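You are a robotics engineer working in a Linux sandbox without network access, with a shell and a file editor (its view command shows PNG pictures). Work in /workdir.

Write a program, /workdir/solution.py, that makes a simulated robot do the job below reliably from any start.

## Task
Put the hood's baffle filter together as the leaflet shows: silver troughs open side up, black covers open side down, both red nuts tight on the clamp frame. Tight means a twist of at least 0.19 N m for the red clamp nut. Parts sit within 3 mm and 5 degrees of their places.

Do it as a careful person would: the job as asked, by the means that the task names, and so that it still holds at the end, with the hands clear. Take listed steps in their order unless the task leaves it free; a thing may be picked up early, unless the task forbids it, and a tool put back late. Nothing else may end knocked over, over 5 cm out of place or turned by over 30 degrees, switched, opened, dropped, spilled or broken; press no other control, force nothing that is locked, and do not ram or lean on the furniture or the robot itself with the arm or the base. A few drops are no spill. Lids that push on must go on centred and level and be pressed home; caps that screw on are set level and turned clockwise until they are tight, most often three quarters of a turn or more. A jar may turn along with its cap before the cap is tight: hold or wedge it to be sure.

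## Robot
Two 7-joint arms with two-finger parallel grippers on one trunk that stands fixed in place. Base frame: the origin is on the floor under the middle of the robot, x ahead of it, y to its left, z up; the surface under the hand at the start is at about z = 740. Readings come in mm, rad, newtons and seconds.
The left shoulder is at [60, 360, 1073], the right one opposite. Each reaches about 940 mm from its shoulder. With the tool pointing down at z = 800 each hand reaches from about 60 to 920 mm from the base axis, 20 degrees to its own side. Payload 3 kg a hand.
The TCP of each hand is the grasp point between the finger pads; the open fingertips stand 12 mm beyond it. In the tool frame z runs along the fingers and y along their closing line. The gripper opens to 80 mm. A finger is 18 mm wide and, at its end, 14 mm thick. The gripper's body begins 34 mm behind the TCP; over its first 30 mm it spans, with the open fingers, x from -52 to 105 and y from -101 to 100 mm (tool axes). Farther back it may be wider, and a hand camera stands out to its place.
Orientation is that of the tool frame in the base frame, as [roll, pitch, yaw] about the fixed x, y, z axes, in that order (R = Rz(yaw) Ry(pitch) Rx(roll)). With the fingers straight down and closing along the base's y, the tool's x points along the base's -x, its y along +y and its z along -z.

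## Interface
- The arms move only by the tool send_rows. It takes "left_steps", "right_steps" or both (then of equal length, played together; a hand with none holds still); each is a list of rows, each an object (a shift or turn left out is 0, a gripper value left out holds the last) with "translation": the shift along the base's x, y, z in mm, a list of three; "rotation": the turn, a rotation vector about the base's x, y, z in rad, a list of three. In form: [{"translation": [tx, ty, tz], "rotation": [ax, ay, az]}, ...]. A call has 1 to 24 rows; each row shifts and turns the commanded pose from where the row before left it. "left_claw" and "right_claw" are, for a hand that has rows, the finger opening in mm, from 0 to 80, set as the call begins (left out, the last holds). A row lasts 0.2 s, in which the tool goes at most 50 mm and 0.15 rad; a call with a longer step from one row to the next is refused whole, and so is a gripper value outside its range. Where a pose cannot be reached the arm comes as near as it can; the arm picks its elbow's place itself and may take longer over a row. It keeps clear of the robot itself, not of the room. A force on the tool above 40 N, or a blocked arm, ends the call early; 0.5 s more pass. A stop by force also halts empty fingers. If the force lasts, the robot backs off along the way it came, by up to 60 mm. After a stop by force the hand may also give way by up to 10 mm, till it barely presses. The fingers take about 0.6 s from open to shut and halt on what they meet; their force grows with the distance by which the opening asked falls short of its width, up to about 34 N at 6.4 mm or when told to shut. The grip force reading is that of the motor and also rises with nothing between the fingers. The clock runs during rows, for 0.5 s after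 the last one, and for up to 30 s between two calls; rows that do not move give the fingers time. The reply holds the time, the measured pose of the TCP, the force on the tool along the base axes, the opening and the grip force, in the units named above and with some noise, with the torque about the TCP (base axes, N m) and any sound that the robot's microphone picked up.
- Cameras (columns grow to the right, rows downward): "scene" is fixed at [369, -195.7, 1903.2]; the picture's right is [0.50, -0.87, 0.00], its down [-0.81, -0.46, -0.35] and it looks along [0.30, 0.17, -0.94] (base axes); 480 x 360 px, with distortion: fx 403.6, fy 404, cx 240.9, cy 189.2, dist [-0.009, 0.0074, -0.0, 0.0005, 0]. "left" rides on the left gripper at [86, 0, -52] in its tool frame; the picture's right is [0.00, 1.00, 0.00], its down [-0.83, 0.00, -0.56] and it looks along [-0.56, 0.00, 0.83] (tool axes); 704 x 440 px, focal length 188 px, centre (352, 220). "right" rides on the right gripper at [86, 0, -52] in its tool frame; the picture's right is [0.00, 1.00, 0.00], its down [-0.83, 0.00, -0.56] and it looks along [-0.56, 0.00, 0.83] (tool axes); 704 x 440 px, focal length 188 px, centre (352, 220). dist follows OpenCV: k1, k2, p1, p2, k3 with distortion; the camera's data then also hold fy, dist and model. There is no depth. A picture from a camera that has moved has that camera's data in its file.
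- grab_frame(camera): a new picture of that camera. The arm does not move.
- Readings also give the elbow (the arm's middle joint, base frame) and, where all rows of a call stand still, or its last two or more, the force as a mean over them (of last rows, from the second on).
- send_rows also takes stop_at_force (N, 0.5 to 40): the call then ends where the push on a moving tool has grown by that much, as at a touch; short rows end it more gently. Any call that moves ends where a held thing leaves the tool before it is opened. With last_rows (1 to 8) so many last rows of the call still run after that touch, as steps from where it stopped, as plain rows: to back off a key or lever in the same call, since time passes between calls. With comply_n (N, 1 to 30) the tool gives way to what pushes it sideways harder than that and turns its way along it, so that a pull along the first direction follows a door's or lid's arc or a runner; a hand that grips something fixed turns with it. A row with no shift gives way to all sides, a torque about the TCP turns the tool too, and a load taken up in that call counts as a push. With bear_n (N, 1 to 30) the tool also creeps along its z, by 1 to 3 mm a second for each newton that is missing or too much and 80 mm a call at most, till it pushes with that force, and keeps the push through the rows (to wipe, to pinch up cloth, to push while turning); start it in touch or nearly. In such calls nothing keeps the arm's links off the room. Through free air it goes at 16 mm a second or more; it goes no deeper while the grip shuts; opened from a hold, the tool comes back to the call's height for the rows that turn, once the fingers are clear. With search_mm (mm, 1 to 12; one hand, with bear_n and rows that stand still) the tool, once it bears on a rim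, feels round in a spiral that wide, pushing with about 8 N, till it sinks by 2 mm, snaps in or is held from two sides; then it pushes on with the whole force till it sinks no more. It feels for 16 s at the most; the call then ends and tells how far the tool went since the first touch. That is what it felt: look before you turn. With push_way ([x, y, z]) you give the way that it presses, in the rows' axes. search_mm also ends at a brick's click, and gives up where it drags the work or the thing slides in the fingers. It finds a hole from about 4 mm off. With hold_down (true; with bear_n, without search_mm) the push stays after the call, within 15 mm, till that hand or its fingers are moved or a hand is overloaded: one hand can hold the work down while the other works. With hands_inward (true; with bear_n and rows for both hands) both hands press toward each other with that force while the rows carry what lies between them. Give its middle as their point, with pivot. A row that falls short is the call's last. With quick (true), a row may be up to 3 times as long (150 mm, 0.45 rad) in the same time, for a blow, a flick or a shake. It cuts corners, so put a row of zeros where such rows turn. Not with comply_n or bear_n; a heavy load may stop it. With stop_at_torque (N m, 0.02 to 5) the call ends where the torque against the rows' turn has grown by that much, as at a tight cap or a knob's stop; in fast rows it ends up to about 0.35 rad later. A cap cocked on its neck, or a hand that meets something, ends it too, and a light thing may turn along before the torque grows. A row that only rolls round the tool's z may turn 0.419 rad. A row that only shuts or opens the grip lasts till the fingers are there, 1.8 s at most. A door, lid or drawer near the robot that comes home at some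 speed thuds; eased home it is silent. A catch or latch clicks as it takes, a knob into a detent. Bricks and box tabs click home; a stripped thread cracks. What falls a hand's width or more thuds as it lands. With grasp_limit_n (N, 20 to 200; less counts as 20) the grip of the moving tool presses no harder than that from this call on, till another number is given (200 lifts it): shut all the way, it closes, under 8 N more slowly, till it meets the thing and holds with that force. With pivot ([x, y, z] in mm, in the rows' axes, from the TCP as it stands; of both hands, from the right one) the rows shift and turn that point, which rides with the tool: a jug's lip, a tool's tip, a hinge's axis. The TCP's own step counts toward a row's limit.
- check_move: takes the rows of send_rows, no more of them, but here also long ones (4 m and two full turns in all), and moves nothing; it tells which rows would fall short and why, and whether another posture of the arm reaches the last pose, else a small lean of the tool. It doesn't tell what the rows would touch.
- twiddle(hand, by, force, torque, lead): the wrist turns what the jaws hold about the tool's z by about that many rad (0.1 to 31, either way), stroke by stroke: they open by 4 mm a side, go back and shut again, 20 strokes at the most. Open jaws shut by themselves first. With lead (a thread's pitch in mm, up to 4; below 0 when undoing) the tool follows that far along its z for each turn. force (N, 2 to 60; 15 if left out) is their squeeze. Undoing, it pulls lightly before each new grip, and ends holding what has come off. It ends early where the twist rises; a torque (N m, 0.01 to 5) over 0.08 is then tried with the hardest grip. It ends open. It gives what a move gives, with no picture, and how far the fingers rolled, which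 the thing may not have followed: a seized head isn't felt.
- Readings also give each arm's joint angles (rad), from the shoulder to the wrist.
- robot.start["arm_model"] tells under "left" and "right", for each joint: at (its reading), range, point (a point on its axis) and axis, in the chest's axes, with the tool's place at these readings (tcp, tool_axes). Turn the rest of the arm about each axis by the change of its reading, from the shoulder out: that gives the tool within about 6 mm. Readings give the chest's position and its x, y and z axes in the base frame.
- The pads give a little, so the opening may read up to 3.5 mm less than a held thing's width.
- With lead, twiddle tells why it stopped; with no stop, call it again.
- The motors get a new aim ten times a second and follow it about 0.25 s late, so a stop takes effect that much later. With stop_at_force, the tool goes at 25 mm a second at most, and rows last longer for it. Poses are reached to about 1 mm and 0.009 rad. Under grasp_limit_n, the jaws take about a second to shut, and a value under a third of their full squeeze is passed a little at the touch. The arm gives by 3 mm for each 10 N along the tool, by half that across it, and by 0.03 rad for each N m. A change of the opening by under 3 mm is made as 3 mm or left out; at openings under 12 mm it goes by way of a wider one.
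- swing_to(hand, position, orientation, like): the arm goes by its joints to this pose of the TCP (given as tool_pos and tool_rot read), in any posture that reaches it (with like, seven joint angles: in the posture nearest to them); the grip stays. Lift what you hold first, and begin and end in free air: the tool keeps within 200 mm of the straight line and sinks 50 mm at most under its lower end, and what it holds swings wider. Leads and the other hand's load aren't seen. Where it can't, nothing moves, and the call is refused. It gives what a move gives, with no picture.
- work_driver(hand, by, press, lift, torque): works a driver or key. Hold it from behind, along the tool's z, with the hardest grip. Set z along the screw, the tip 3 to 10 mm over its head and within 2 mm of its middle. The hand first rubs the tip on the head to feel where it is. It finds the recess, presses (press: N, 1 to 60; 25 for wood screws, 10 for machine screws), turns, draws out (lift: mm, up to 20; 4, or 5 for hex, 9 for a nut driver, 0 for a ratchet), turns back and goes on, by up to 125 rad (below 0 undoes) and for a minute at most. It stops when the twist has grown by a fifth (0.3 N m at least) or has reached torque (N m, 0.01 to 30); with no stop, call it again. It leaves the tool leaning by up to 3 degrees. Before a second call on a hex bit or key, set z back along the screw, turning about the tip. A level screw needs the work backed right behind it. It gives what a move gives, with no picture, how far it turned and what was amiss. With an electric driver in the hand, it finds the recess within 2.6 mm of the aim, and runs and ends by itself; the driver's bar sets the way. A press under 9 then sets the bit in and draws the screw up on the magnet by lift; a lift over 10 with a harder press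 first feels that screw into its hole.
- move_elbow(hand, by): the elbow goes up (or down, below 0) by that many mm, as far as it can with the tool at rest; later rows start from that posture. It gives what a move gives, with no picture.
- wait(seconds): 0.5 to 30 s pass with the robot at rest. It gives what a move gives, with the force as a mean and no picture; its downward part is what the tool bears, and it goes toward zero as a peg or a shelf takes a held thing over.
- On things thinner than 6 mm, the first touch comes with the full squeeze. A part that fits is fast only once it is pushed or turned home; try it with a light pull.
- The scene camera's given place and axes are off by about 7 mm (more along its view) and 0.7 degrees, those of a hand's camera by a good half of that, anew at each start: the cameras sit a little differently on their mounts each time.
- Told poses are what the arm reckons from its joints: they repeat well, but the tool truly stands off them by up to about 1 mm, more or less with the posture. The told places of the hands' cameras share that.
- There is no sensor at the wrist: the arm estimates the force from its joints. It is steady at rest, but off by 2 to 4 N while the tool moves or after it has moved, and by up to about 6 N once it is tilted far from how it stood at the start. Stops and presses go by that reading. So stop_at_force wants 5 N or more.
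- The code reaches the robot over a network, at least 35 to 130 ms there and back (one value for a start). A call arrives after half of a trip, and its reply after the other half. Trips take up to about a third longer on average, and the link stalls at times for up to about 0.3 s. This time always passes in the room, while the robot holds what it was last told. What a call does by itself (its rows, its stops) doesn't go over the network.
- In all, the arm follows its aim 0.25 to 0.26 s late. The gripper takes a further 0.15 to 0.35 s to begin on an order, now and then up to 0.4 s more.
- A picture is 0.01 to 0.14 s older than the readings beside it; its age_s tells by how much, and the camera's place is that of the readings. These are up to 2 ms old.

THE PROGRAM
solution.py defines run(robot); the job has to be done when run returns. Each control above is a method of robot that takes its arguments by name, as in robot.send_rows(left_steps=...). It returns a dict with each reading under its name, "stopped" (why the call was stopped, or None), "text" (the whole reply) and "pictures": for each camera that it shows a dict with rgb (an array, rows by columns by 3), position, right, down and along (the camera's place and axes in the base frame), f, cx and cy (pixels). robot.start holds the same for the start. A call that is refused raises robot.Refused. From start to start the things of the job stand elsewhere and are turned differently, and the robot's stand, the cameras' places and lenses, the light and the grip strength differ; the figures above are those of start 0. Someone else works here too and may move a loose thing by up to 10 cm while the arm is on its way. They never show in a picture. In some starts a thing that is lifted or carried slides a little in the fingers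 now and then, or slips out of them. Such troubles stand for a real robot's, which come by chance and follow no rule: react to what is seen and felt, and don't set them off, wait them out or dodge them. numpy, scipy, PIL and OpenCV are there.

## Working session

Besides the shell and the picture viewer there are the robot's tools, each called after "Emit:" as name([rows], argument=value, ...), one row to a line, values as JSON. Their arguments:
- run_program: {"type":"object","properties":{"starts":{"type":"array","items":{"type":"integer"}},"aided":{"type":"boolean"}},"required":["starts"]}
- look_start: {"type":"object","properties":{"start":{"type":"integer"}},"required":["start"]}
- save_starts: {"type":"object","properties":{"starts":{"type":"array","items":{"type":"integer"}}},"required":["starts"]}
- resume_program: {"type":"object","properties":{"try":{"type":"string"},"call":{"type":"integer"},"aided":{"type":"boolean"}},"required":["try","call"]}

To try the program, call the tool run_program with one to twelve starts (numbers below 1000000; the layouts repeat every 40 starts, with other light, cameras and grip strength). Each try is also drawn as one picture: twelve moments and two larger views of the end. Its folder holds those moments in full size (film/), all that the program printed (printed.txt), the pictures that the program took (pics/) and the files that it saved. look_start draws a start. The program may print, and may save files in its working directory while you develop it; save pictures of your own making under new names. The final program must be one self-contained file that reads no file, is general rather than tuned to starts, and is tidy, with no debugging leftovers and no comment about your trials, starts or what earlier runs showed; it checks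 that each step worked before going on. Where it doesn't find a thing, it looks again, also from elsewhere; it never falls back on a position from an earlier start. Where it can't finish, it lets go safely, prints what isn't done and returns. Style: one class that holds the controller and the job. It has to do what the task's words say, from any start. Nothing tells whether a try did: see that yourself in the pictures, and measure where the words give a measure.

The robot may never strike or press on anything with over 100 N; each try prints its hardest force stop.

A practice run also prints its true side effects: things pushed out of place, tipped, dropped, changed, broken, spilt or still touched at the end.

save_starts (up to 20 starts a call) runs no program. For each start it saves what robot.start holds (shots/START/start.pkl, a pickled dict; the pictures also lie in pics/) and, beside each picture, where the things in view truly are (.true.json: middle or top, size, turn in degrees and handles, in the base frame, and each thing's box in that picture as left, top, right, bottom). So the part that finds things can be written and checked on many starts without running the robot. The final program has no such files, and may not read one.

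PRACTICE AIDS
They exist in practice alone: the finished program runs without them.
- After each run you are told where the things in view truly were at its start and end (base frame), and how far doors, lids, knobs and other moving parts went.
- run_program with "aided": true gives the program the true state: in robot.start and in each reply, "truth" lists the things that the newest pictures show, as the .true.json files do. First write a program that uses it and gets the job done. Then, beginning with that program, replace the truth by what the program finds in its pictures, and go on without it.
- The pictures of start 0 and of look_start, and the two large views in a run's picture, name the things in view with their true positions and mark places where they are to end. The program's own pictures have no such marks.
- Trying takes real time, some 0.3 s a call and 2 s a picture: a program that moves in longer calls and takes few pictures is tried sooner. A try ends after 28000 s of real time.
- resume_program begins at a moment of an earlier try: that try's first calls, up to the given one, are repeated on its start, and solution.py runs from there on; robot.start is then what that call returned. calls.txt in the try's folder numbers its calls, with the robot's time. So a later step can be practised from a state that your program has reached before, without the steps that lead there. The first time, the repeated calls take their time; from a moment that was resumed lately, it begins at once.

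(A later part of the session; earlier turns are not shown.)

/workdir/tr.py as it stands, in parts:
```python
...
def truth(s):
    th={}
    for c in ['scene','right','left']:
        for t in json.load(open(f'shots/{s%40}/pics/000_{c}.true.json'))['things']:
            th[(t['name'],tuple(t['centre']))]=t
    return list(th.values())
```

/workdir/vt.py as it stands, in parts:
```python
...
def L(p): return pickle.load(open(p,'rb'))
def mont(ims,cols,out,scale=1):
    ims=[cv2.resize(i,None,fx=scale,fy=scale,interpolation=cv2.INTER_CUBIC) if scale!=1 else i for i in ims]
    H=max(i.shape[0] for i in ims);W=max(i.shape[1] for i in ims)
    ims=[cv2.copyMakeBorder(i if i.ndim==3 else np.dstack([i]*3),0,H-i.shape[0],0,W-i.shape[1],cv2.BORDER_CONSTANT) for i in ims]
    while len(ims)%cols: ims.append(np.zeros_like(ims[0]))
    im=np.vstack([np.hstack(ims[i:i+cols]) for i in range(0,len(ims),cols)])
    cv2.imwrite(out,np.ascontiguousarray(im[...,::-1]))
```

View /workdir/runs/019_start23/film.png

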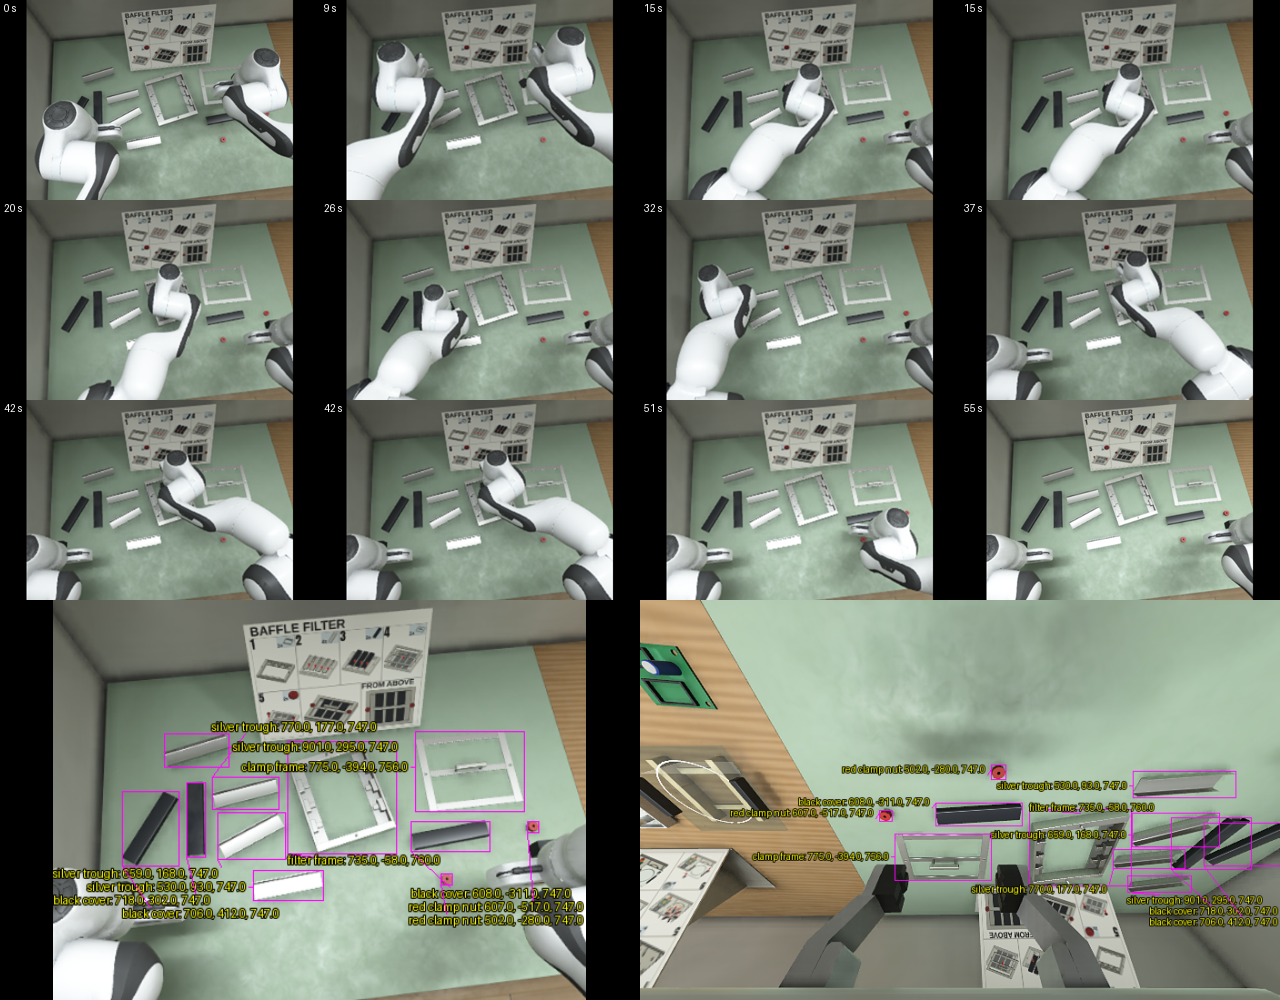

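```bash
cd /workdir; ls; cat base2.py; cat vt.py; cat meas.py; cat ortho.py; cat seg.py; cat tr.py
```

```text
base.py
base2.py
m1.py
m2.py
meas.py
ortho.py
pics
runs
seg.py
shots
solution.py
start0
summ.py
tr.py
v
vt.py
import numpy as np, cv2, pickle, json
from scipy.spatial.transform import Rotation as Rot
def Rz(a): return Rot.from_euler('z',a).as_matrix()
def Ry(a): return Rot.from_euler('y',a).as_matrix()
def Rx(a): return Rot.from_euler('x',a).as_matrix()
DOWN=np.diag([-1.,1,-1]); rad=np.radians
class B:
    def __init__(s,robot):
        s.r=robot; s.st=dict(robot.start); s.aim={h:s.pose(h) for h in('left','right')}
    def pose(s,h):
        return np.array(s.st[h+'_tool_pos']),Rot.from_euler('xyz',s.st[h+'_tool_rot']).as_matrix()
    def upd(s,o):
        s.st={**s.st,**o}
        for l in o['text'].split('\n'):
            if not l.startswith(('stops so far','left_','right_','chest','clock','right joints','left joints')): print('   >',l)
        return o
    def rows(s,h,rows,claw=None,**kw):
        for i in range(0,len(rows),24):
            a={h+'_steps':[{'translation':list(map(float,t)),'rotation':list(map(float,r))} for t,r in rows[i:i+24]],**kw}
            if claw is not None: a[h+'_claw']=claw
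            o=s.upd(s.r.send_rows(**a))
            p,R=s.aim[h]
            for t,r in rows[i:i+24]: p=p+t; R=Rot.from_rotvec(r).as_matrix()@R
            s.aim[h]=(p,R)
            if o['stopped']: s.aim[h]=s.pose(h); break
        return o
    def go(s,h,p,R=None,step=45,rs=0.14,claw=None,**kw):
        p0,R0=s.aim[h]
        if R is None: R=R0
        p=np.array(p,float); rv=Rot.from_matrix(R@R0.T).as_rotvec()
        D=np.linalg.norm(p-p0); A=np.linalg.norm(rv)
        last=min(1,4/max(D,1e-6),0.03/max(A,1e-6))
        n=max(1,int(np.ceil(max(D/step,A/rs)))); fr=[1/n]*n
        if last<.6 and step>10:
            n=max(1,int(np.ceil(max(D/step,A/rs)*(1-last)))); fr=[(1-last)/n]*n+[last]
        o=s.rows(h,[((p-p0)*f,rv*f) for f in fr],claw,**kw)
        p1,R1=s.pose(h)
        print(h,'go',p.round(1),'err',(p1-p).round(1),(1000*Rot.from_matrix(R1@R.T).as_rotvec()).round(),'F',s.st[h+'_contact_force'],s.st[h+'_opening'],s.st[h+'_grip_force'],'t',s.st['clock'])
        return o
    def grip(s,h,w,**kw):
        s.upd(s.r.send_rows(**{h+'_steps':[{}],h+'_claw':w},**kw))
        print('grip',w,s.st[h+'_opening'],s.st[h+'_grip_force'],s.st[h+'_tool_pos'],'t',s.st['clock'])
    def shot(s,h,name):
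        o=s.r.grab_frame(camera=h); s.st={**s.st,**o}
        pic=o['pictures'][h]
        pickle.dump({'pic':pic,'st':{k:v for k,v in s.st.items() if k not in('pictures',)}},open(name+'.pkl','wb'))
        return pic
    def truth(s,*names):
        print('   T',[(t['name'][-5:],t['centre'],t['yaw'],t['tilt']) for t in s.st.get('truth',[]) if t['name'] in names])
import pickle,cv2,numpy as np,sys
def L(p): return pickle.load(open(p,'rb'))
def mont(ims,cols,out,scale=1):
    ims=[cv2.resize(i,None,fx=scale,fy=scale,interpolation=cv2.INTER_CUBIC) if scale!=1 else i for i in ims]
    H=max(i.shape[0] for i in ims);W=max(i.shape[1] for i in ims)
    ims=[cv2.copyMakeBorder(i if i.ndim==3 else np.dstack([i]*3),0,H-i.shape[0],0,W-i.shape[1],cv2.BORDER_CONSTANT) for i in ims]
    while len(ims)%cols: ims.append(np.zeros_like(ims[0]))
    im=np.vstack([np.hstack(ims[i:i+cols]) for i in range(0,len(ims),cols)])
    cv2.imwrite(out,np.ascontiguousarray(im[...,::-1]))
import numpy as np, cv2, itertools
from vt import *
from scipy.spatial.transform import Rotation as Rot
from scipy.optimize import least_squares
def Rz(a): return Rot.from_euler('z',a).as_matrix()
def view(p):
    q=L(p)['pic']; R=np.array([q['right'],q['down'],q['along']]).T
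    u,s,vt=np.linalg.svd(R); R=u@vt
    return dict(rgb=q['rgb'],R=R,p=np.array(q['position']),name=p,im=cv2.GaussianBlur(np.sqrt(q['rgb'].astype(np.float32)/255),(0,0),0.6))
def cam(v,c):
    return v['p']+v['R']@c[:3], v['R']@Rot.from_rotvec(c[3:6]/200).as_matrix()
def proj(v,c,P,pp=(0,0,0)):
    p,R=cam(v,c); q=(P-p)@R
    return q[:,:2]/np.maximum(q[:,2:],1)*(187.5+pp[2])+np.array([352+pp[0],220+pp[1]])
def samples(boxes,step=3):
    out=[]
    for b,(lo,hi) in enumerate(boxes):
        for ax in range(3):
            n=int((hi[ax]-lo[ax])/step)
            if n<2: continue
            o=[a for a in range(3) if a!=ax]
            for s0,s1 in itertools.product((0,1),(0,1)):
                for t in (np.arange(n)+.5)/n:
                    f=np.zeros(3); f[ax]=t; f[o[0]]=s0; f[o[1]]=s1
                    out.append((b,ax,*f))
    a=np.array(out); return a[:,0].astype(int),a[:,1].astype(int),a[:,2:]
def hidden(boxes,P,c):
    d=c-P; d=d/np.linalg.norm(d,axis=1,keepdims=True); d[np.abs(d)<1e-9]=1e-9
    t0=(boxes[None,:,0]+.05-P[:,None])/d[:,None]; t1=(boxes[None,:,1]-.05-P[:,None])/d[:,None]
    a=np.minimum(t0,t1).max(2); b=np.maximum(t0,t1).min(2)
    return ((a<b)&(b>0.1)).any(1)
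def inside(boxes,P): return ((P[:,None]>boxes[None,:,0])&(P[:,None]<boxes[None,:,1])).all(2).any(1)
def real_edges(boxes,b,ax,f):
    P=boxes[b,0]+f*(boxes[b,1]-boxes[b,0]); cnt=np.zeros(len(P),int)
    for s0,s1 in itertools.product((-.1,.1),(-.1,.1)):
        Q=P.copy(); Q[np.arange(len(P)),(ax+1)%3]+=s0; Q[np.arange(len(P)),(ax+2)%3]+=s1
        cnt+=inside(boxes,Q)
    return cnt!=2
FM=np.zeros((440,704),np.uint8)
cv2.fillPoly(FM,[np.array([(244,285),(292,285),(292,340),(200,440),(140,440),(140,405)]),np.array([(428,285),(482,285),(590,405),(590,440),(500,440),(428,340)])],1); FM[405:]=1
def fit(views,model,dims,pose,free,c=None,iters=(8,6,4,3,2,2,1.5,1.5),ppfree=False,pervw=0.4,verbose=True):
    names=list(free); nd=len(names); nv=len(views)
    x=np.r_[[dims[n] for n in names],pose,np.zeros(6) if c is None else c,0,0,0,np.zeros(6*nv)]; x0=x.copy()
    sig=np.r_[np.full(nd,5),3,3,.5,3,np.full(3,3),np.full(3,2),np.full(3,1 if ppfree else 1e-3),np.full(6*nv,pervw)]
    def un(x):
        d={**dims,**dict(zip(names,x[:nd]))}; B=np.array(model(d),float)
        return B,np.array([x[nd],x[nd+1],x[nd+2]]),Rz(x[nd+3]/100),[x[nd+4:nd+10]+x[nd+13+6*i:nd+19+6*i] for i in range(nv)],x[nd+10:nd+13]
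    for rng in iters:
        B,t,R,cs,pp=un(x); b,ax,f=samples(B); k=real_edges(B,b,ax,f); b,ax,f=b[k],ax[k],f[k]
        P=B[b,0]+f*(B[b,1]-B[b,0]); obs=[]
        for v,cc in zip(views,cs):
            vis=~hidden(B,P,R.T@(cam(v,cc)[0]-t))
            u=proj(v,cc,P@R.T+t,pp); tg=proj(v,cc,(P+np.eye(3)[ax])@R.T+t,pp)-u; tg/=np.linalg.norm(tg,axis=1,keepdims=True)+1e-9
            n=np.c_[-tg[:,1],tg[:,0]]
            vis&=(u[:,0]>10)&(u[:,0]<694)&(u[:,1]>10)&(u[:,1]<430); vis[vis]&=FM[u[vis,1].astype(int),u[vis,0].astype(int)]==0
            i=np.where(vis)[0]; v['u']=u[i]
            s=np.arange(-rng-1,rng+1.01,.25)
            pr=0
            for a in(-1,0,1):
                q=(u[i,None]+a*tg[i,None]+s[None,:,None]*n[i,None]).astype(np.float32)
                pr=pr+cv2.remap(v['im'],q[...,0],q[...,1],cv2.INTER_CUBIC)/3
            g=pr[:,4:]-pr[:,:-4]; ch=g-g.mean(2,keepdims=True); g=np.sqrt((g**2).sum(2)+9*(ch**2).sum(2)); s=s[2:-2]
            j=(g*np.exp(-.5*(s/rng)**2)).argmax(1); ok=(j>1)&(j<len(s)-2); j=np.clip(j,1,len(s)-2); r=np.arange(len(j))
            for _ in range(3): j=np.clip(j+(g[r,j+1]>g[r,j])-1*(g[r,j-1]>g[r,j]),1,len(s)-2)
            off=s[j]+.25*np.clip(.5*(g[r,j-1]-g[r,j+1])/(g[r,j-1]-2*g[r,j]+g[r,j+1]-1e-9),-1,1); ok&=g[r,j]>0.03
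            obs.append((i[ok],(u[i]+off[:,None]*n[i])[ok],n[i][ok]))
        def res(x):
            B,t,R,cs,pp=un(x); P=(B[b,0]+f*(B[b,1]-B[b,0]))@R.T+t
            return np.concatenate([((proj(v,cc,P[i],pp)-m)*n).sum(1) for v,cc,(i,m,n) in zip(views,cs,obs)])
        for _ in range(3):
            r=res(x); J=np.array([(res(x+1e-3*e)-r)/1e-3 for e in np.eye(len(x))]).T
            w=1/(1+(r/(rng/4))**2)*.1
            x=x-np.linalg.solve(J.T@(J*w[:,None])+np.diag(1/sig**2),J.T@(w*r)+(x-x0)/sig**2)
    if verbose:
        print('med',np.median(abs(r)).round(3),len(r)); print({n:round(float(v),2) for n,v in zip(names,x)}); print('pose',x[nd:nd+3].round(2),np.degrees(x[nd+3]/100).round(2),'cam',x[nd+4:nd+13].round(2)); print(x[nd+13:].reshape(-1,6).round(2))
    return x[nd+4:nd+10]
def overlay(v,s=2):
    im=cv2.resize(v['rgb'],None,fx=s,fy=s,interpolation=cv2.INTER_CUBIC)
    for a in v['u']: cv2.circle(im,tuple(np.round((a+.5)*s-.5).astype(int)),0 if s<3 else 1,(255,0,0),-1)
    return im[::-1,::-1]
def frame(d):
    B=[]
    def add(x0,x1,y0,y1,z0,z1): B.append([[min(x0,x1),min(y0,y1),z0],[max(x0,x1),max(y0,y1),z1]])
    for s in(-1,1):
        add(s*d['xi'],s*d['xo'],-d['yo'],d['yo'],0,d['H'])
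        add(-d['xi'],d['xi'],s*d['yi'],s*d['yo'],0,d['H2'])
        add(-d['xi'],d['xi'],s*d['yl'],s*d['yi'],0,d['hl'])
        for k in(-1,0,1):
            add(k*d['p']-d['bw'],k*d['p']+d['bw'],s*d['yb'],s*d['yb2'],d['hl'],d['hb'])
            add(k*d['p']-d['dw'],k*d['p']+d['dw'],s*d['yd'],s*d['yb'],d['hl'],d['hd'])
    return B
import pickle,cv2,numpy as np,json
from vt import *
def ortho(p,z=740,res=4,x0=200,x1=1300,y0=-800,y1=900):
    X,Y=np.meshgrid(np.arange(x1,x0,-res),np.arange(y1,y0,-res),indexing='ij')
    P=np.dstack([X,Y,np.full(X.shape,z)])-p['position']
    d=P@p['along']; u=(P@p['right'])/d*p['f']+p['cx']; v=(P@p['down'])/d*p['f']+p['cy']
    u[d<1]=-9
    return cv2.remap(p['rgb'],u.astype(np.float32),v.astype(np.float32),cv2.INTER_LINEAR),Y
if __name__=='__main__':
    ims=[]
    for s in (3,4,5,15,19,23,26,31,33,35,38,39):
        d=L(f'shots/{s}/start.pkl')['pictures']
        a,Y=ortho(d['left']);b,_=ortho(d['right'])
        m=(Y>(d['left']['position'][1]+d['right']['position'][1])/2)[...,None]
        im=np.where(m,a,b); cv2.putText(im,str(s),(5,20),0,.7,(255,255,0),2); ims.append(im)
    mont(ims,4,'v/a.png',1.1)
from ortho import *
def feats(p):
    im=cv2.GaussianBlur(p['rgb'].astype(np.float32),(0,0),.8)
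    l=np.log(im+8)
    g=l[...,1]-.5*(l[...,0]+l[...,2]); y=l[...,0]-l[...,2]; v=l.mean(2)
    return np.dstack([g,y,v])
if __name__=='__main__':
    ims=[]
    for s in (3,15,24,38):
        d=L(f'shots/{s}/start.pkl')['pictures']
        for h in('left','right'):
            p=d[h]; f=feats(p); q={**p,'rgb':f}
            o,_=ortho(q,740,10,400,850,-400,550); k=(o[...,2]>0); m=np.median(o[k],0); print(s,h,m.round(3))
            o,_=ortho(q,747,2,300,1100,-650,800)
            ims.append(np.clip(128+(o[...,0]-m[0])*600,0,255).astype(np.uint8))
    mont(ims,2,'v/a.png',.8)
import json
def truth(s):
    th={}
    for c in ['scene','right','left']:
        for t in json.load(open(f'shots/{s%40}/pics/000_{c}.true.json'))['things']:
            th[(t['name'],tuple(t['centre']))]=t
    return list(th.values())
```

```bash
cd /workdir; cat solution.py | sed -n 1,200p; ls runs; ls runs/019_start2; ls shots | head -50
```

```text
import numpy as np, cv2, pickle, json
from scipy.spatial.transform import Rotation as Rot
def Rz(a): return Rot.from_euler('z',a).as_matrix()
def Ry(a): return Rot.from_euler('y',a).as_matrix()
def Rx(a): return Rot.from_euler('x',a).as_matrix()
DOWN=np.diag([-1.,1,-1]); rad=np.radians
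class B:
    def __init__(s,robot):
        s.r=robot; s.st=dict(robot.start); s.aim={h:s.pose(h) for h in('left','right')}
    def pose(s,h):
        return np.array(s.st[h+'_tool_pos']),Rot.from_euler('xyz',s.st[h+'_tool_rot']).as_matrix()
    def upd(s,o):
        s.st={**s.st,**o}
        for l in o['text'].split('\n'):
            if not l.startswith(('stops so far','left_','right_','chest','clock','right joints','left joints')): print('   >',l)
        return o
    def rows(s,h,rows,claw=None,**kw):
        for i in range(0,len(rows),24):
            a={h+'_steps':[{'translation':list(map(float,t)),'rotation':list(map(float,r))} for t,r in rows[i:i+24]],**kw}
            if claw is not None: a[h+'_claw']=claw
            o=s.upd(s.r.send_rows(**a))
            p,R=s.aim[h]
            for t,r in rows[i:i+24]: p=p+t; R=Rot.from_rotvec(r).as_matrix()@R
            s.aim[h]=(p,R)
            if o['stopped']: s.aim[h]=s.pose(h); break
        return o
    def go(s,h,p,R=None,step=45,rs=0.14,claw=None,**kw):
        p0,R0=s.aim[h]
        if R is None: R=R0
        p=np.array(p,float); rv=Rot.from_matrix(R@R0.T).as_rotvec()
        D=np.linalg.norm(p-p0); A=np.linalg.norm(rv)
        last=min(1,4/max(D,1e-6),0.03/max(A,1e-6))
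        n=max(1,int(np.ceil(max(D/step,A/rs)))); fr=[1/n]*n
        if last<.6 and step>10:
            n=max(1,int(np.ceil(max(D/step,A/rs)*(1-last)))); fr=[(1-last)/n]*n+[last]
        o=s.rows(h,[((p-p0)*f,rv*f) for f in fr],claw,**kw)
        p1,R1=s.pose(h)
        print(h,'go',p.round(1),'err',(p1-p).round(1),(1000*Rot.from_matrix(R1@R.T).as_rotvec()).round(),'F',s.st[h+'_contact_force'],s.st[h+'_opening'],s.st[h+'_grip_force'],'t',s.st['clock'])
        return o
    def grip(s,h,w,**kw):
        s.upd(s.r.send_rows(**{h+'_steps':[{}],h+'_claw':w},**kw))
        print('grip',w,s.st[h+'_opening'],s.st[h+'_grip_force'],s.st[h+'_tool_pos'],'t',s.st['clock'])
    def shot(s,h,name):
        o=s.r.grab_frame(camera=h); s.st={**s.st,**o}
        pic=o['pictures'][h]
        pickle.dump({'pic':pic,'st':{k:v for k,v in s.st.items() if k not in('pictures',)}},open(name+'.pkl','wb'))
        return pic
    def truth(s,*names):
        print('   T',[(t['name'][-5:],t['centre'],t['yaw'],t['tilt']) for t in s.st.get('truth',[]) if t['name'] in names])
def run(robot):
    b=B(robot); SH={'left':np.array([60,360.]),'right':np.array([60,-360.])}; S={'left':1,'right':-1}
    seen={}
    def shot(h,n):
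        b.shot(h,n)
        for t in b.st.get('truth',[]): seen[(t['name'],round(t['centre'][0]/20),round(t['centre'][1]/20))]=t
    def both(T,claw):
        n=1;D={}
        for h,(p,R) in T.items():
            p0,R0=b.aim[h]; D[h]=(np.array(p)-p0,Rot.from_matrix(R@R0.T).as_rotvec()); n=max(n,np.linalg.norm(D[h][0])/45,np.linalg.norm(D[h][1])/.14)
            b.aim[h]=(np.array(p,float),R)
        n=int(np.ceil(n)); a={}
        for h,(d,r) in D.items(): a[h+'_steps']=[{'translation':(d/n).tolist(),'rotation':(r/n).tolist()}]*n; a[h+'_claw']=claw
        b.upd(robot.send_rows(**a))
    for k,(x,y,yaw) in enumerate([(430,290,0),(700,340,-70),(680,230,70)]):
        both({h:([x,s*y,1040],Rz(rad(s*yaw))@DOWN) for h,s in S.items()},20)
        for h in S: shot(h,'s%s%d'%(h[0],k))
    park={h:([450,s*360,1000],DOWN) for h,s in S.items()}
    both(park,20)
    T=list(seen.values()); pickle.dump(T,open('truth.pkl','wb'))
    def near(h,c):
        d=np.array(c[:2])-SH[h]; r=np.linalg.norm(d); return SH[h]+d*min(1,740/r),np.arctan2(d[1],d[0])
    F=[t for t in T if t['name']=='filter frame'][0]
    for h in S:
        c,az=near(h,F['centre'])
        for k,dy in enumerate((-80,0,80)):
            b.go(h,[*c,860],Rz(az+rad(dy))@DOWN); shot(h,'f%s%d'%(h[0],k))
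        for name in (['silver trough','black cover'] if h=='left' else ['clamp frame','red clamp nut']):
            t=min([t for t in T if t['name']==name],key=lambda t:np.linalg.norm(np.array(t['centre'][:2])-[600,S[h]*250]))
            c,az=near(h,t['centre']); yaw=rad(t['yaw']+(0 if 'clamp' in name else 90)); yaw=az+(yaw-az+np.pi/2)%np.pi-np.pi/2
            if abs(c[1])>400 or c[1]*S[h]<-50: continue
            b.go(h,[*c,860],Rz(yaw)@DOWN,claw=50); shot(h,'p'+name.split()[-1]+'0')
            b.go(h,[*c,800]); shot(h,'p'+name.split()[-1]+'1'); b.go(h,[*c,860])
        b.go(h,*park[h])
002_start1
004_start0
005_start0
006_start0
007_start0
008_start0
009_start0
010_start0
011_start0
012_start0
013_start0
014_start0
015_start0
016_start0
017_start0
018_start0
019_start15
019_start19
019_start2
019_start23
019_start24
019_start26
019_start3
019_start30
019_start31
019_start35
019_start38
019_start5
calls.txt
film
film.png
fl0.pkl
fl1.pkl
fl2.pkl
fr0.pkl
fr1.pkl
fr2.pkl
pframe0.pkl
pframe1.pkl
pics
printed.txt
ptrough0.pkl
ptrough1.pkl
sl0.pkl
sl1.pkl
sl2.pkl
solution.py
sr0.pkl
sr1.pkl
sr2.pkl
truth.pkl
0
1
10
11
12
13
14
15
16
17
18
19
2
20
21
22
23
24
25
26
27
28
29
3
30
31
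32
33
34
35
36
37
38
39
4
5
6
7
8
9
```

```bash
cd /workdir; cat > a.py <<'E'
from vt import *
s=sys.argv[1]
ims=[L(f'runs/019_start{s}/{n}.pkl')['pic']['rgb'][::-1,::-1] for n in ('sl0','sr0','sl1','sr1','sl2','sr2')]
mont(ims,2,'v/a.png',1)
E
python a.py 30; python - <<'E'
import pickle
for t in pickle.load(open('/workdir/runs/019_start30/truth.pkl','rb')): print(t)
E
```

```text
{'name': 'filter frame', 'centre': [647.0, 124.0, 760.0], 'size': [240.0, 200.0, 40.0], 'yaw': -176.0, 'tilt': 0, 'foot_top_z': [740.0, 780.0]}
{'name': 'silver trough', 'centre': [490.0, 392.0, 747.0], 'size': [40.0, 160.0, 14.0], 'yaw': -51.0, 'tilt': 0, 'foot_top_z': [740.0, 754.0]}
{'name': 'silver trough', 'centre': [650.0, 344.0, 747.0], 'size': [40.0, 160.0, 14.0], 'yaw': 4.0, 'tilt': 0, 'foot_top_z': [740.0, 754.0]}
{'name': 'silver trough', 'centre': [727.0, 375.0, 747.0], 'size': [40.0, 160.0, 14.0], 'yaw': 6.0, 'tilt': 0, 'foot_top_z': [740.0, 754.0]}
{'name': 'silver trough', 'centre': [803.0, 378.0, 747.0], 'size': [40.0, 160.0, 14.0], 'yaw': 3.0, 'tilt': 0, 'foot_top_z': [740.0, 754.0]}
{'name': 'black cover', 'centre': [663.0, 532.0, 747.0], 'size': [40.0, 186.0, 14.0], 'yaw': 77.0, 'tilt': 0, 'foot_top_z': [740.0, 754.0]}
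{'name': 'black cover', 'centre': [632.0, 676.0, 747.0], 'size': [40.0, 186.0, 14.0], 'yaw': -101.0, 'tilt': 0, 'foot_top_z': [740.0, 754.0]}
{'name': 'black cover', 'centre': [458.0, -59.0, 747.0], 'size': [40.0, 186.0, 14.0], 'yaw': -99.0, 'tilt': 0, 'foot_top_z': [740.0, 754.0]}
{'name': 'clamp frame', 'centre': [733.0, -160.0, 756.0], 'size': [240.0, 200.0, 32.0], 'yaw': -92.0, 'tilt': 0, 'foot_top_z': [740.0, 772.0]}
{'name': 'red clamp nut', 'centre': [620.0, -358.0, 747.0], 'size': [26.0, 26.0, 15.0], 'yaw': 29.0, 'tilt': 0, 'foot_top_z': [740.0, 755.0]}
{'name': 'red clamp nut', 'centre': [498.0, -149.0, 747.0], 'size': [26.0, 26.0, 15.0], 'yaw': 41.0, 'tilt': 0, 'foot_top_z': [740.0, 755.0]}
{'name': 'clear cover', 'centre': [494.0, -636.0, 770.0], 'size': [190.0, 190.0, 20.0], 'yaw': -90.0, 'tilt': 0, 'foot_top_z': [760.0, 780.0]}
{'name': 'green power board', 'centre': [309.0, -571.0, 753.0], 'size': [86.0, 74.0, 26.0], 'yaw': -94.0, 'tilt': 0, 'foot_top_z': [740.0, 766.0]}
{'name': 'baffle filter leaflet', 'centre': [942.0, 202.0, 873.0], 'size': [420.0, 193.0, 265.0], 'yaw': -90.0, 'tilt': 0, 'foot_top_z': [740.0, 1005.0]}
```

View /workdir/v/a.png

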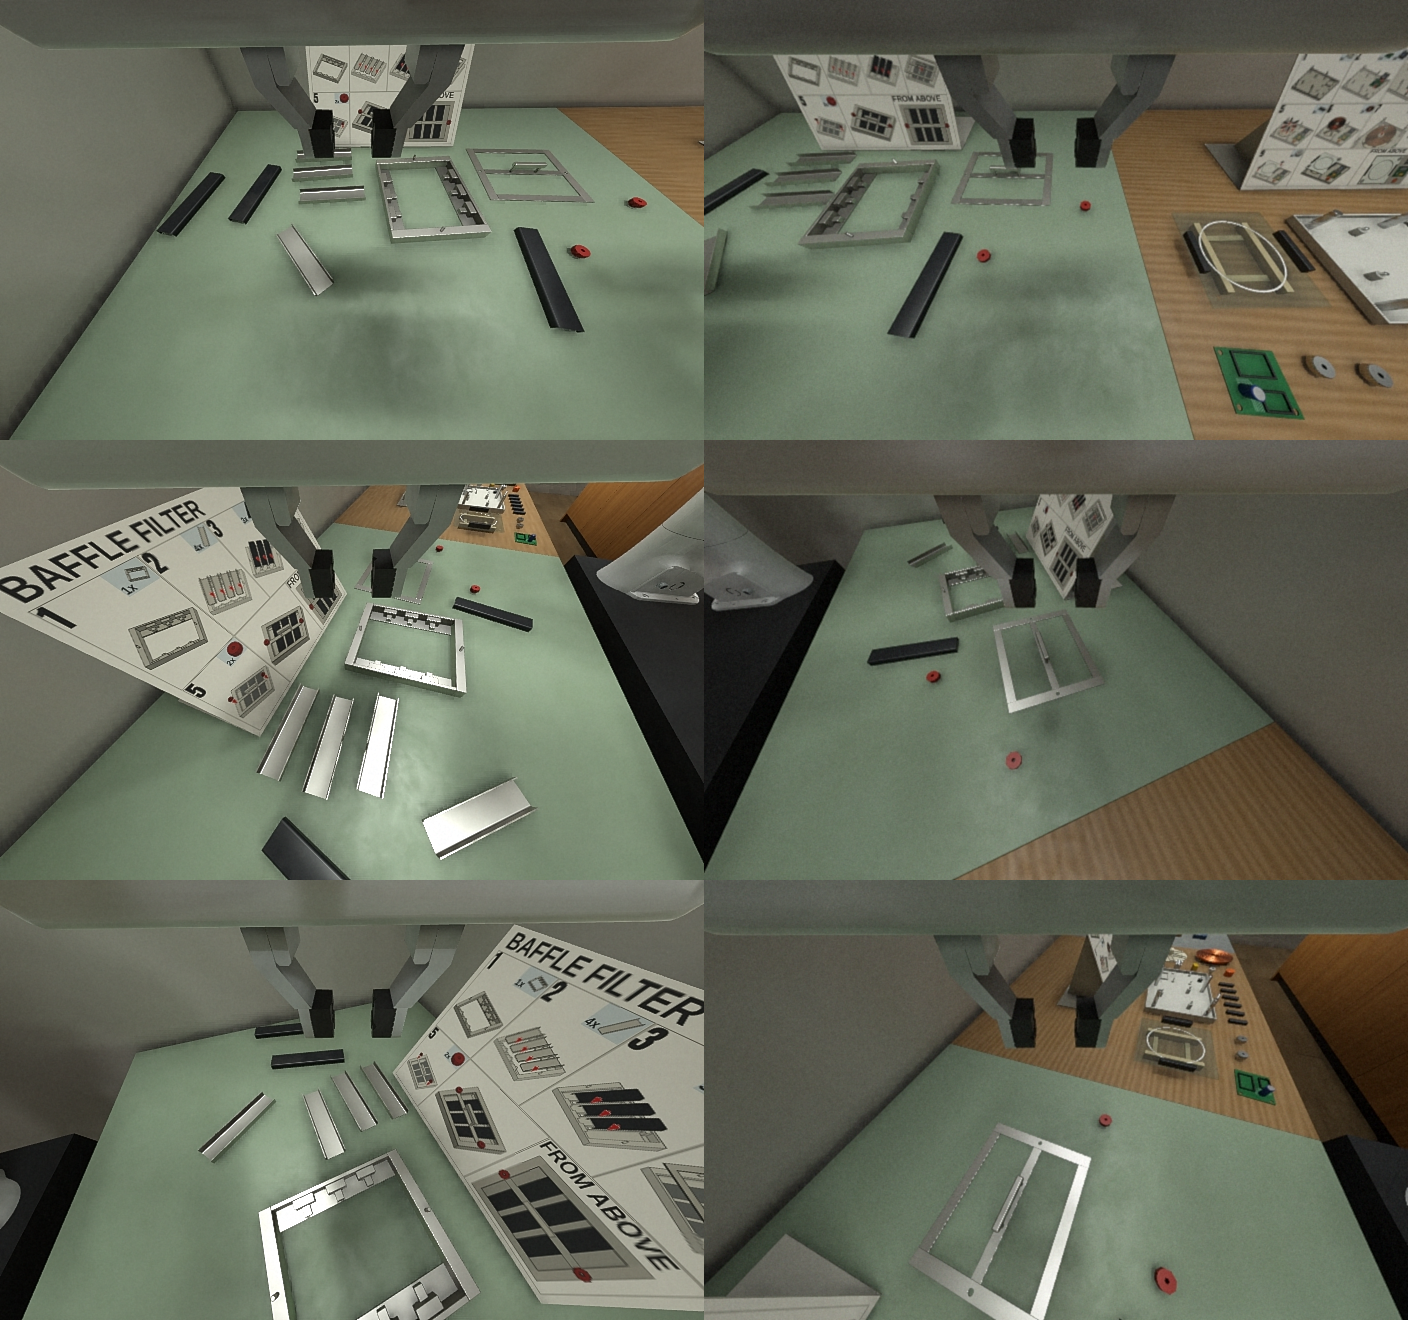

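View /workdir/start0/pics/000_scene.png

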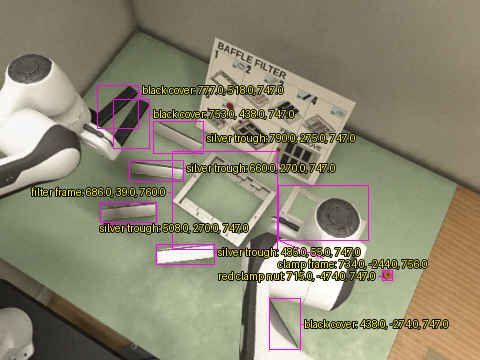

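```bash
cd /workdir; cat > a.py <<'E'
from tr import *
import numpy as np
for s in range(40):
    T=truth(s); g=lambda n:[t for t in T if t['name']==n]
    l=g('baffle filter leaflet')[0]; f=g('filter frame')[0]
    d=lambda t,y:int(np.hypot(t['centre'][0]-60,t['centre'][1]-y))
    print(s,'leaf',l['centre'][:2],l['size'],l['yaw'],'frame',f['centre'][:2],f['yaw'],'nuts',[(d(t,-360),d(t,360)) for t in g('red clamp nut')],'n',len(g('silver trough')),len(g('black cover')))
E
python a.py; cat > b.py <<'E'
from vt import *
import glob
print(glob.glob('runs/006*/*.pkl'))
ims=[L(f'runs/006_start0/g{n}.pkl')['pic']['rgb'][250:][::-1,::-1] for n in (80,40,20,0)]
mont(ims,1,'v/a.png',2)
E
python b.py
```

```text
['runs/006_start0/g60.pkl', 'runs/006_start0/s1.pkl', 'runs/006_start0/g40.pkl', 'runs/006_start0/s2.pkl', 'runs/006_start0/g80.pkl', 'runs/006_start0/g20.pkl', 'runs/006_start0/g0.pkl']Traceback (most recent call last):
  File "/workdir/a.py", line 5, in <module>
    l=g('baffle filter leaflet')[0]; f=g('filter frame')[0]
      ~~~~~~~~~~~~~~~~~~~~~~~~~~^^^
IndexError: list index out of range
```

View /workdir/v/a.png

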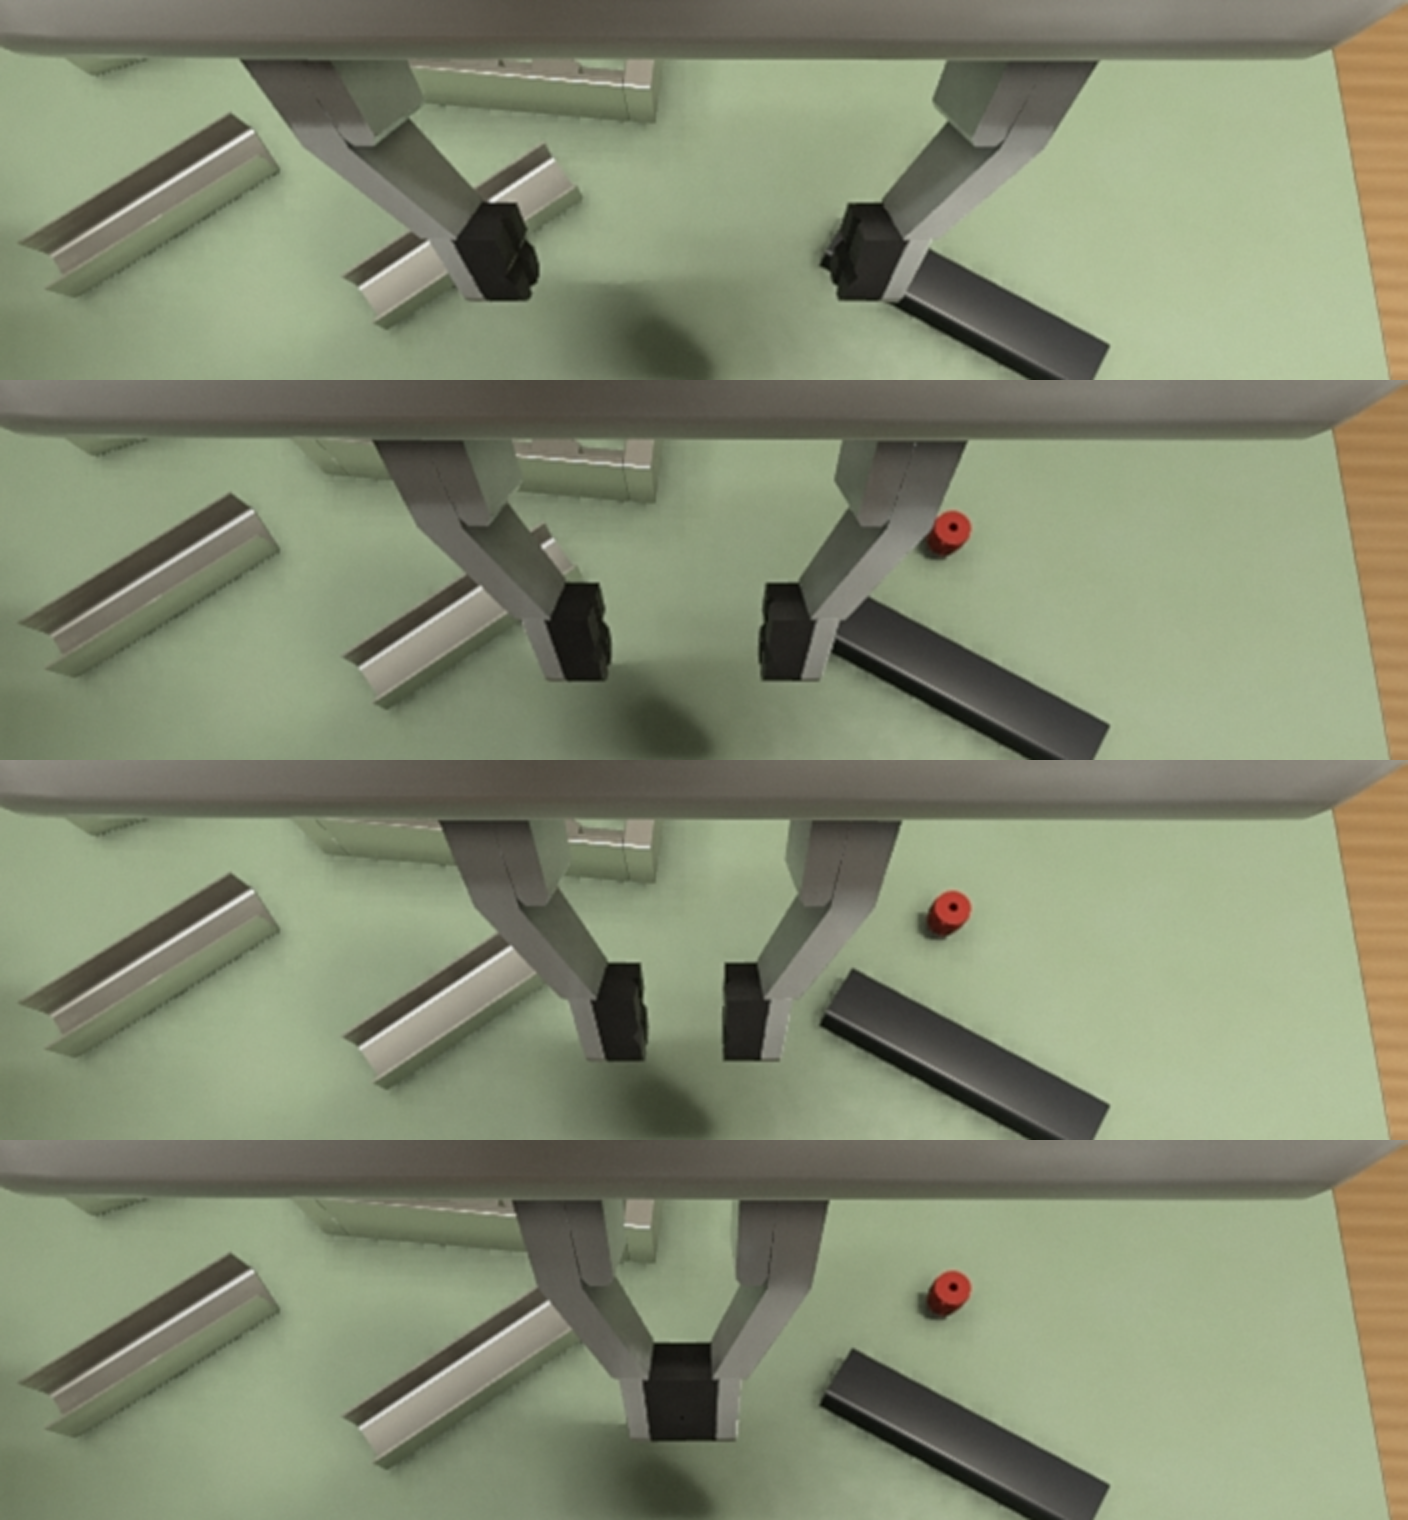

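```bash
cd /workdir; cat tr.py; python -c "
from tr import *
print(set(t['name'] for s in range(40) for t in truth(s)))"; ls shots/0 shots/0/pics; cat summ.py
```

```text
import json
def truth(s):
    th={}
    for c in ['scene','right','left']:
        for t in json.load(open(f'shots/{s%40}/pics/000_{c}.true.json'))['things']:
            th[(t['name'],tuple(t['centre']))]=t
    return list(th.values())
{'black cover', 'baffle filter leaflet', 'silver trough', 'red clamp nut', 'clamp frame', 'filter frame'}
shots/0:
pics
start.pkl

shots/0/pics:
000_left.json
000_left.png
000_left.true.json
000_right.json
000_right.png
000_right.true.json
000_scene.json
000_scene.png
000_scene.true.json
import json,glob,pickle
for s in range(40):
    th={}
    for c in ['scene','right','left']:
        for t in json.load(open(f'shots/{s}/pics/000_{c}.true.json'))['things']:
            th[(t['name'],tuple(t['centre']))]=t
    out=[]
    for k,t in sorted(th.items()):
        n={'filter frame':'F','silver trough':'T','black cover':'C','clamp frame':'K','red clamp nut':'N'}.get(k[0],k[0])
        out.append(f"{n}({t['centre'][0]:.0f},{t['centre'][1]:.0f},{t['yaw']:.0f}{'' if t['tilt']==0 else '/t%d'%t['tilt']})")
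    d=pickle.load(open(f'shots/{s}/start.pkl','rb'))
    print(s,' '.join(out), set((t['name'][:3],tuple(t['size']),tuple(t['foot_top_z'])) for t in th.values() if t['name']=='filter frame'))
```

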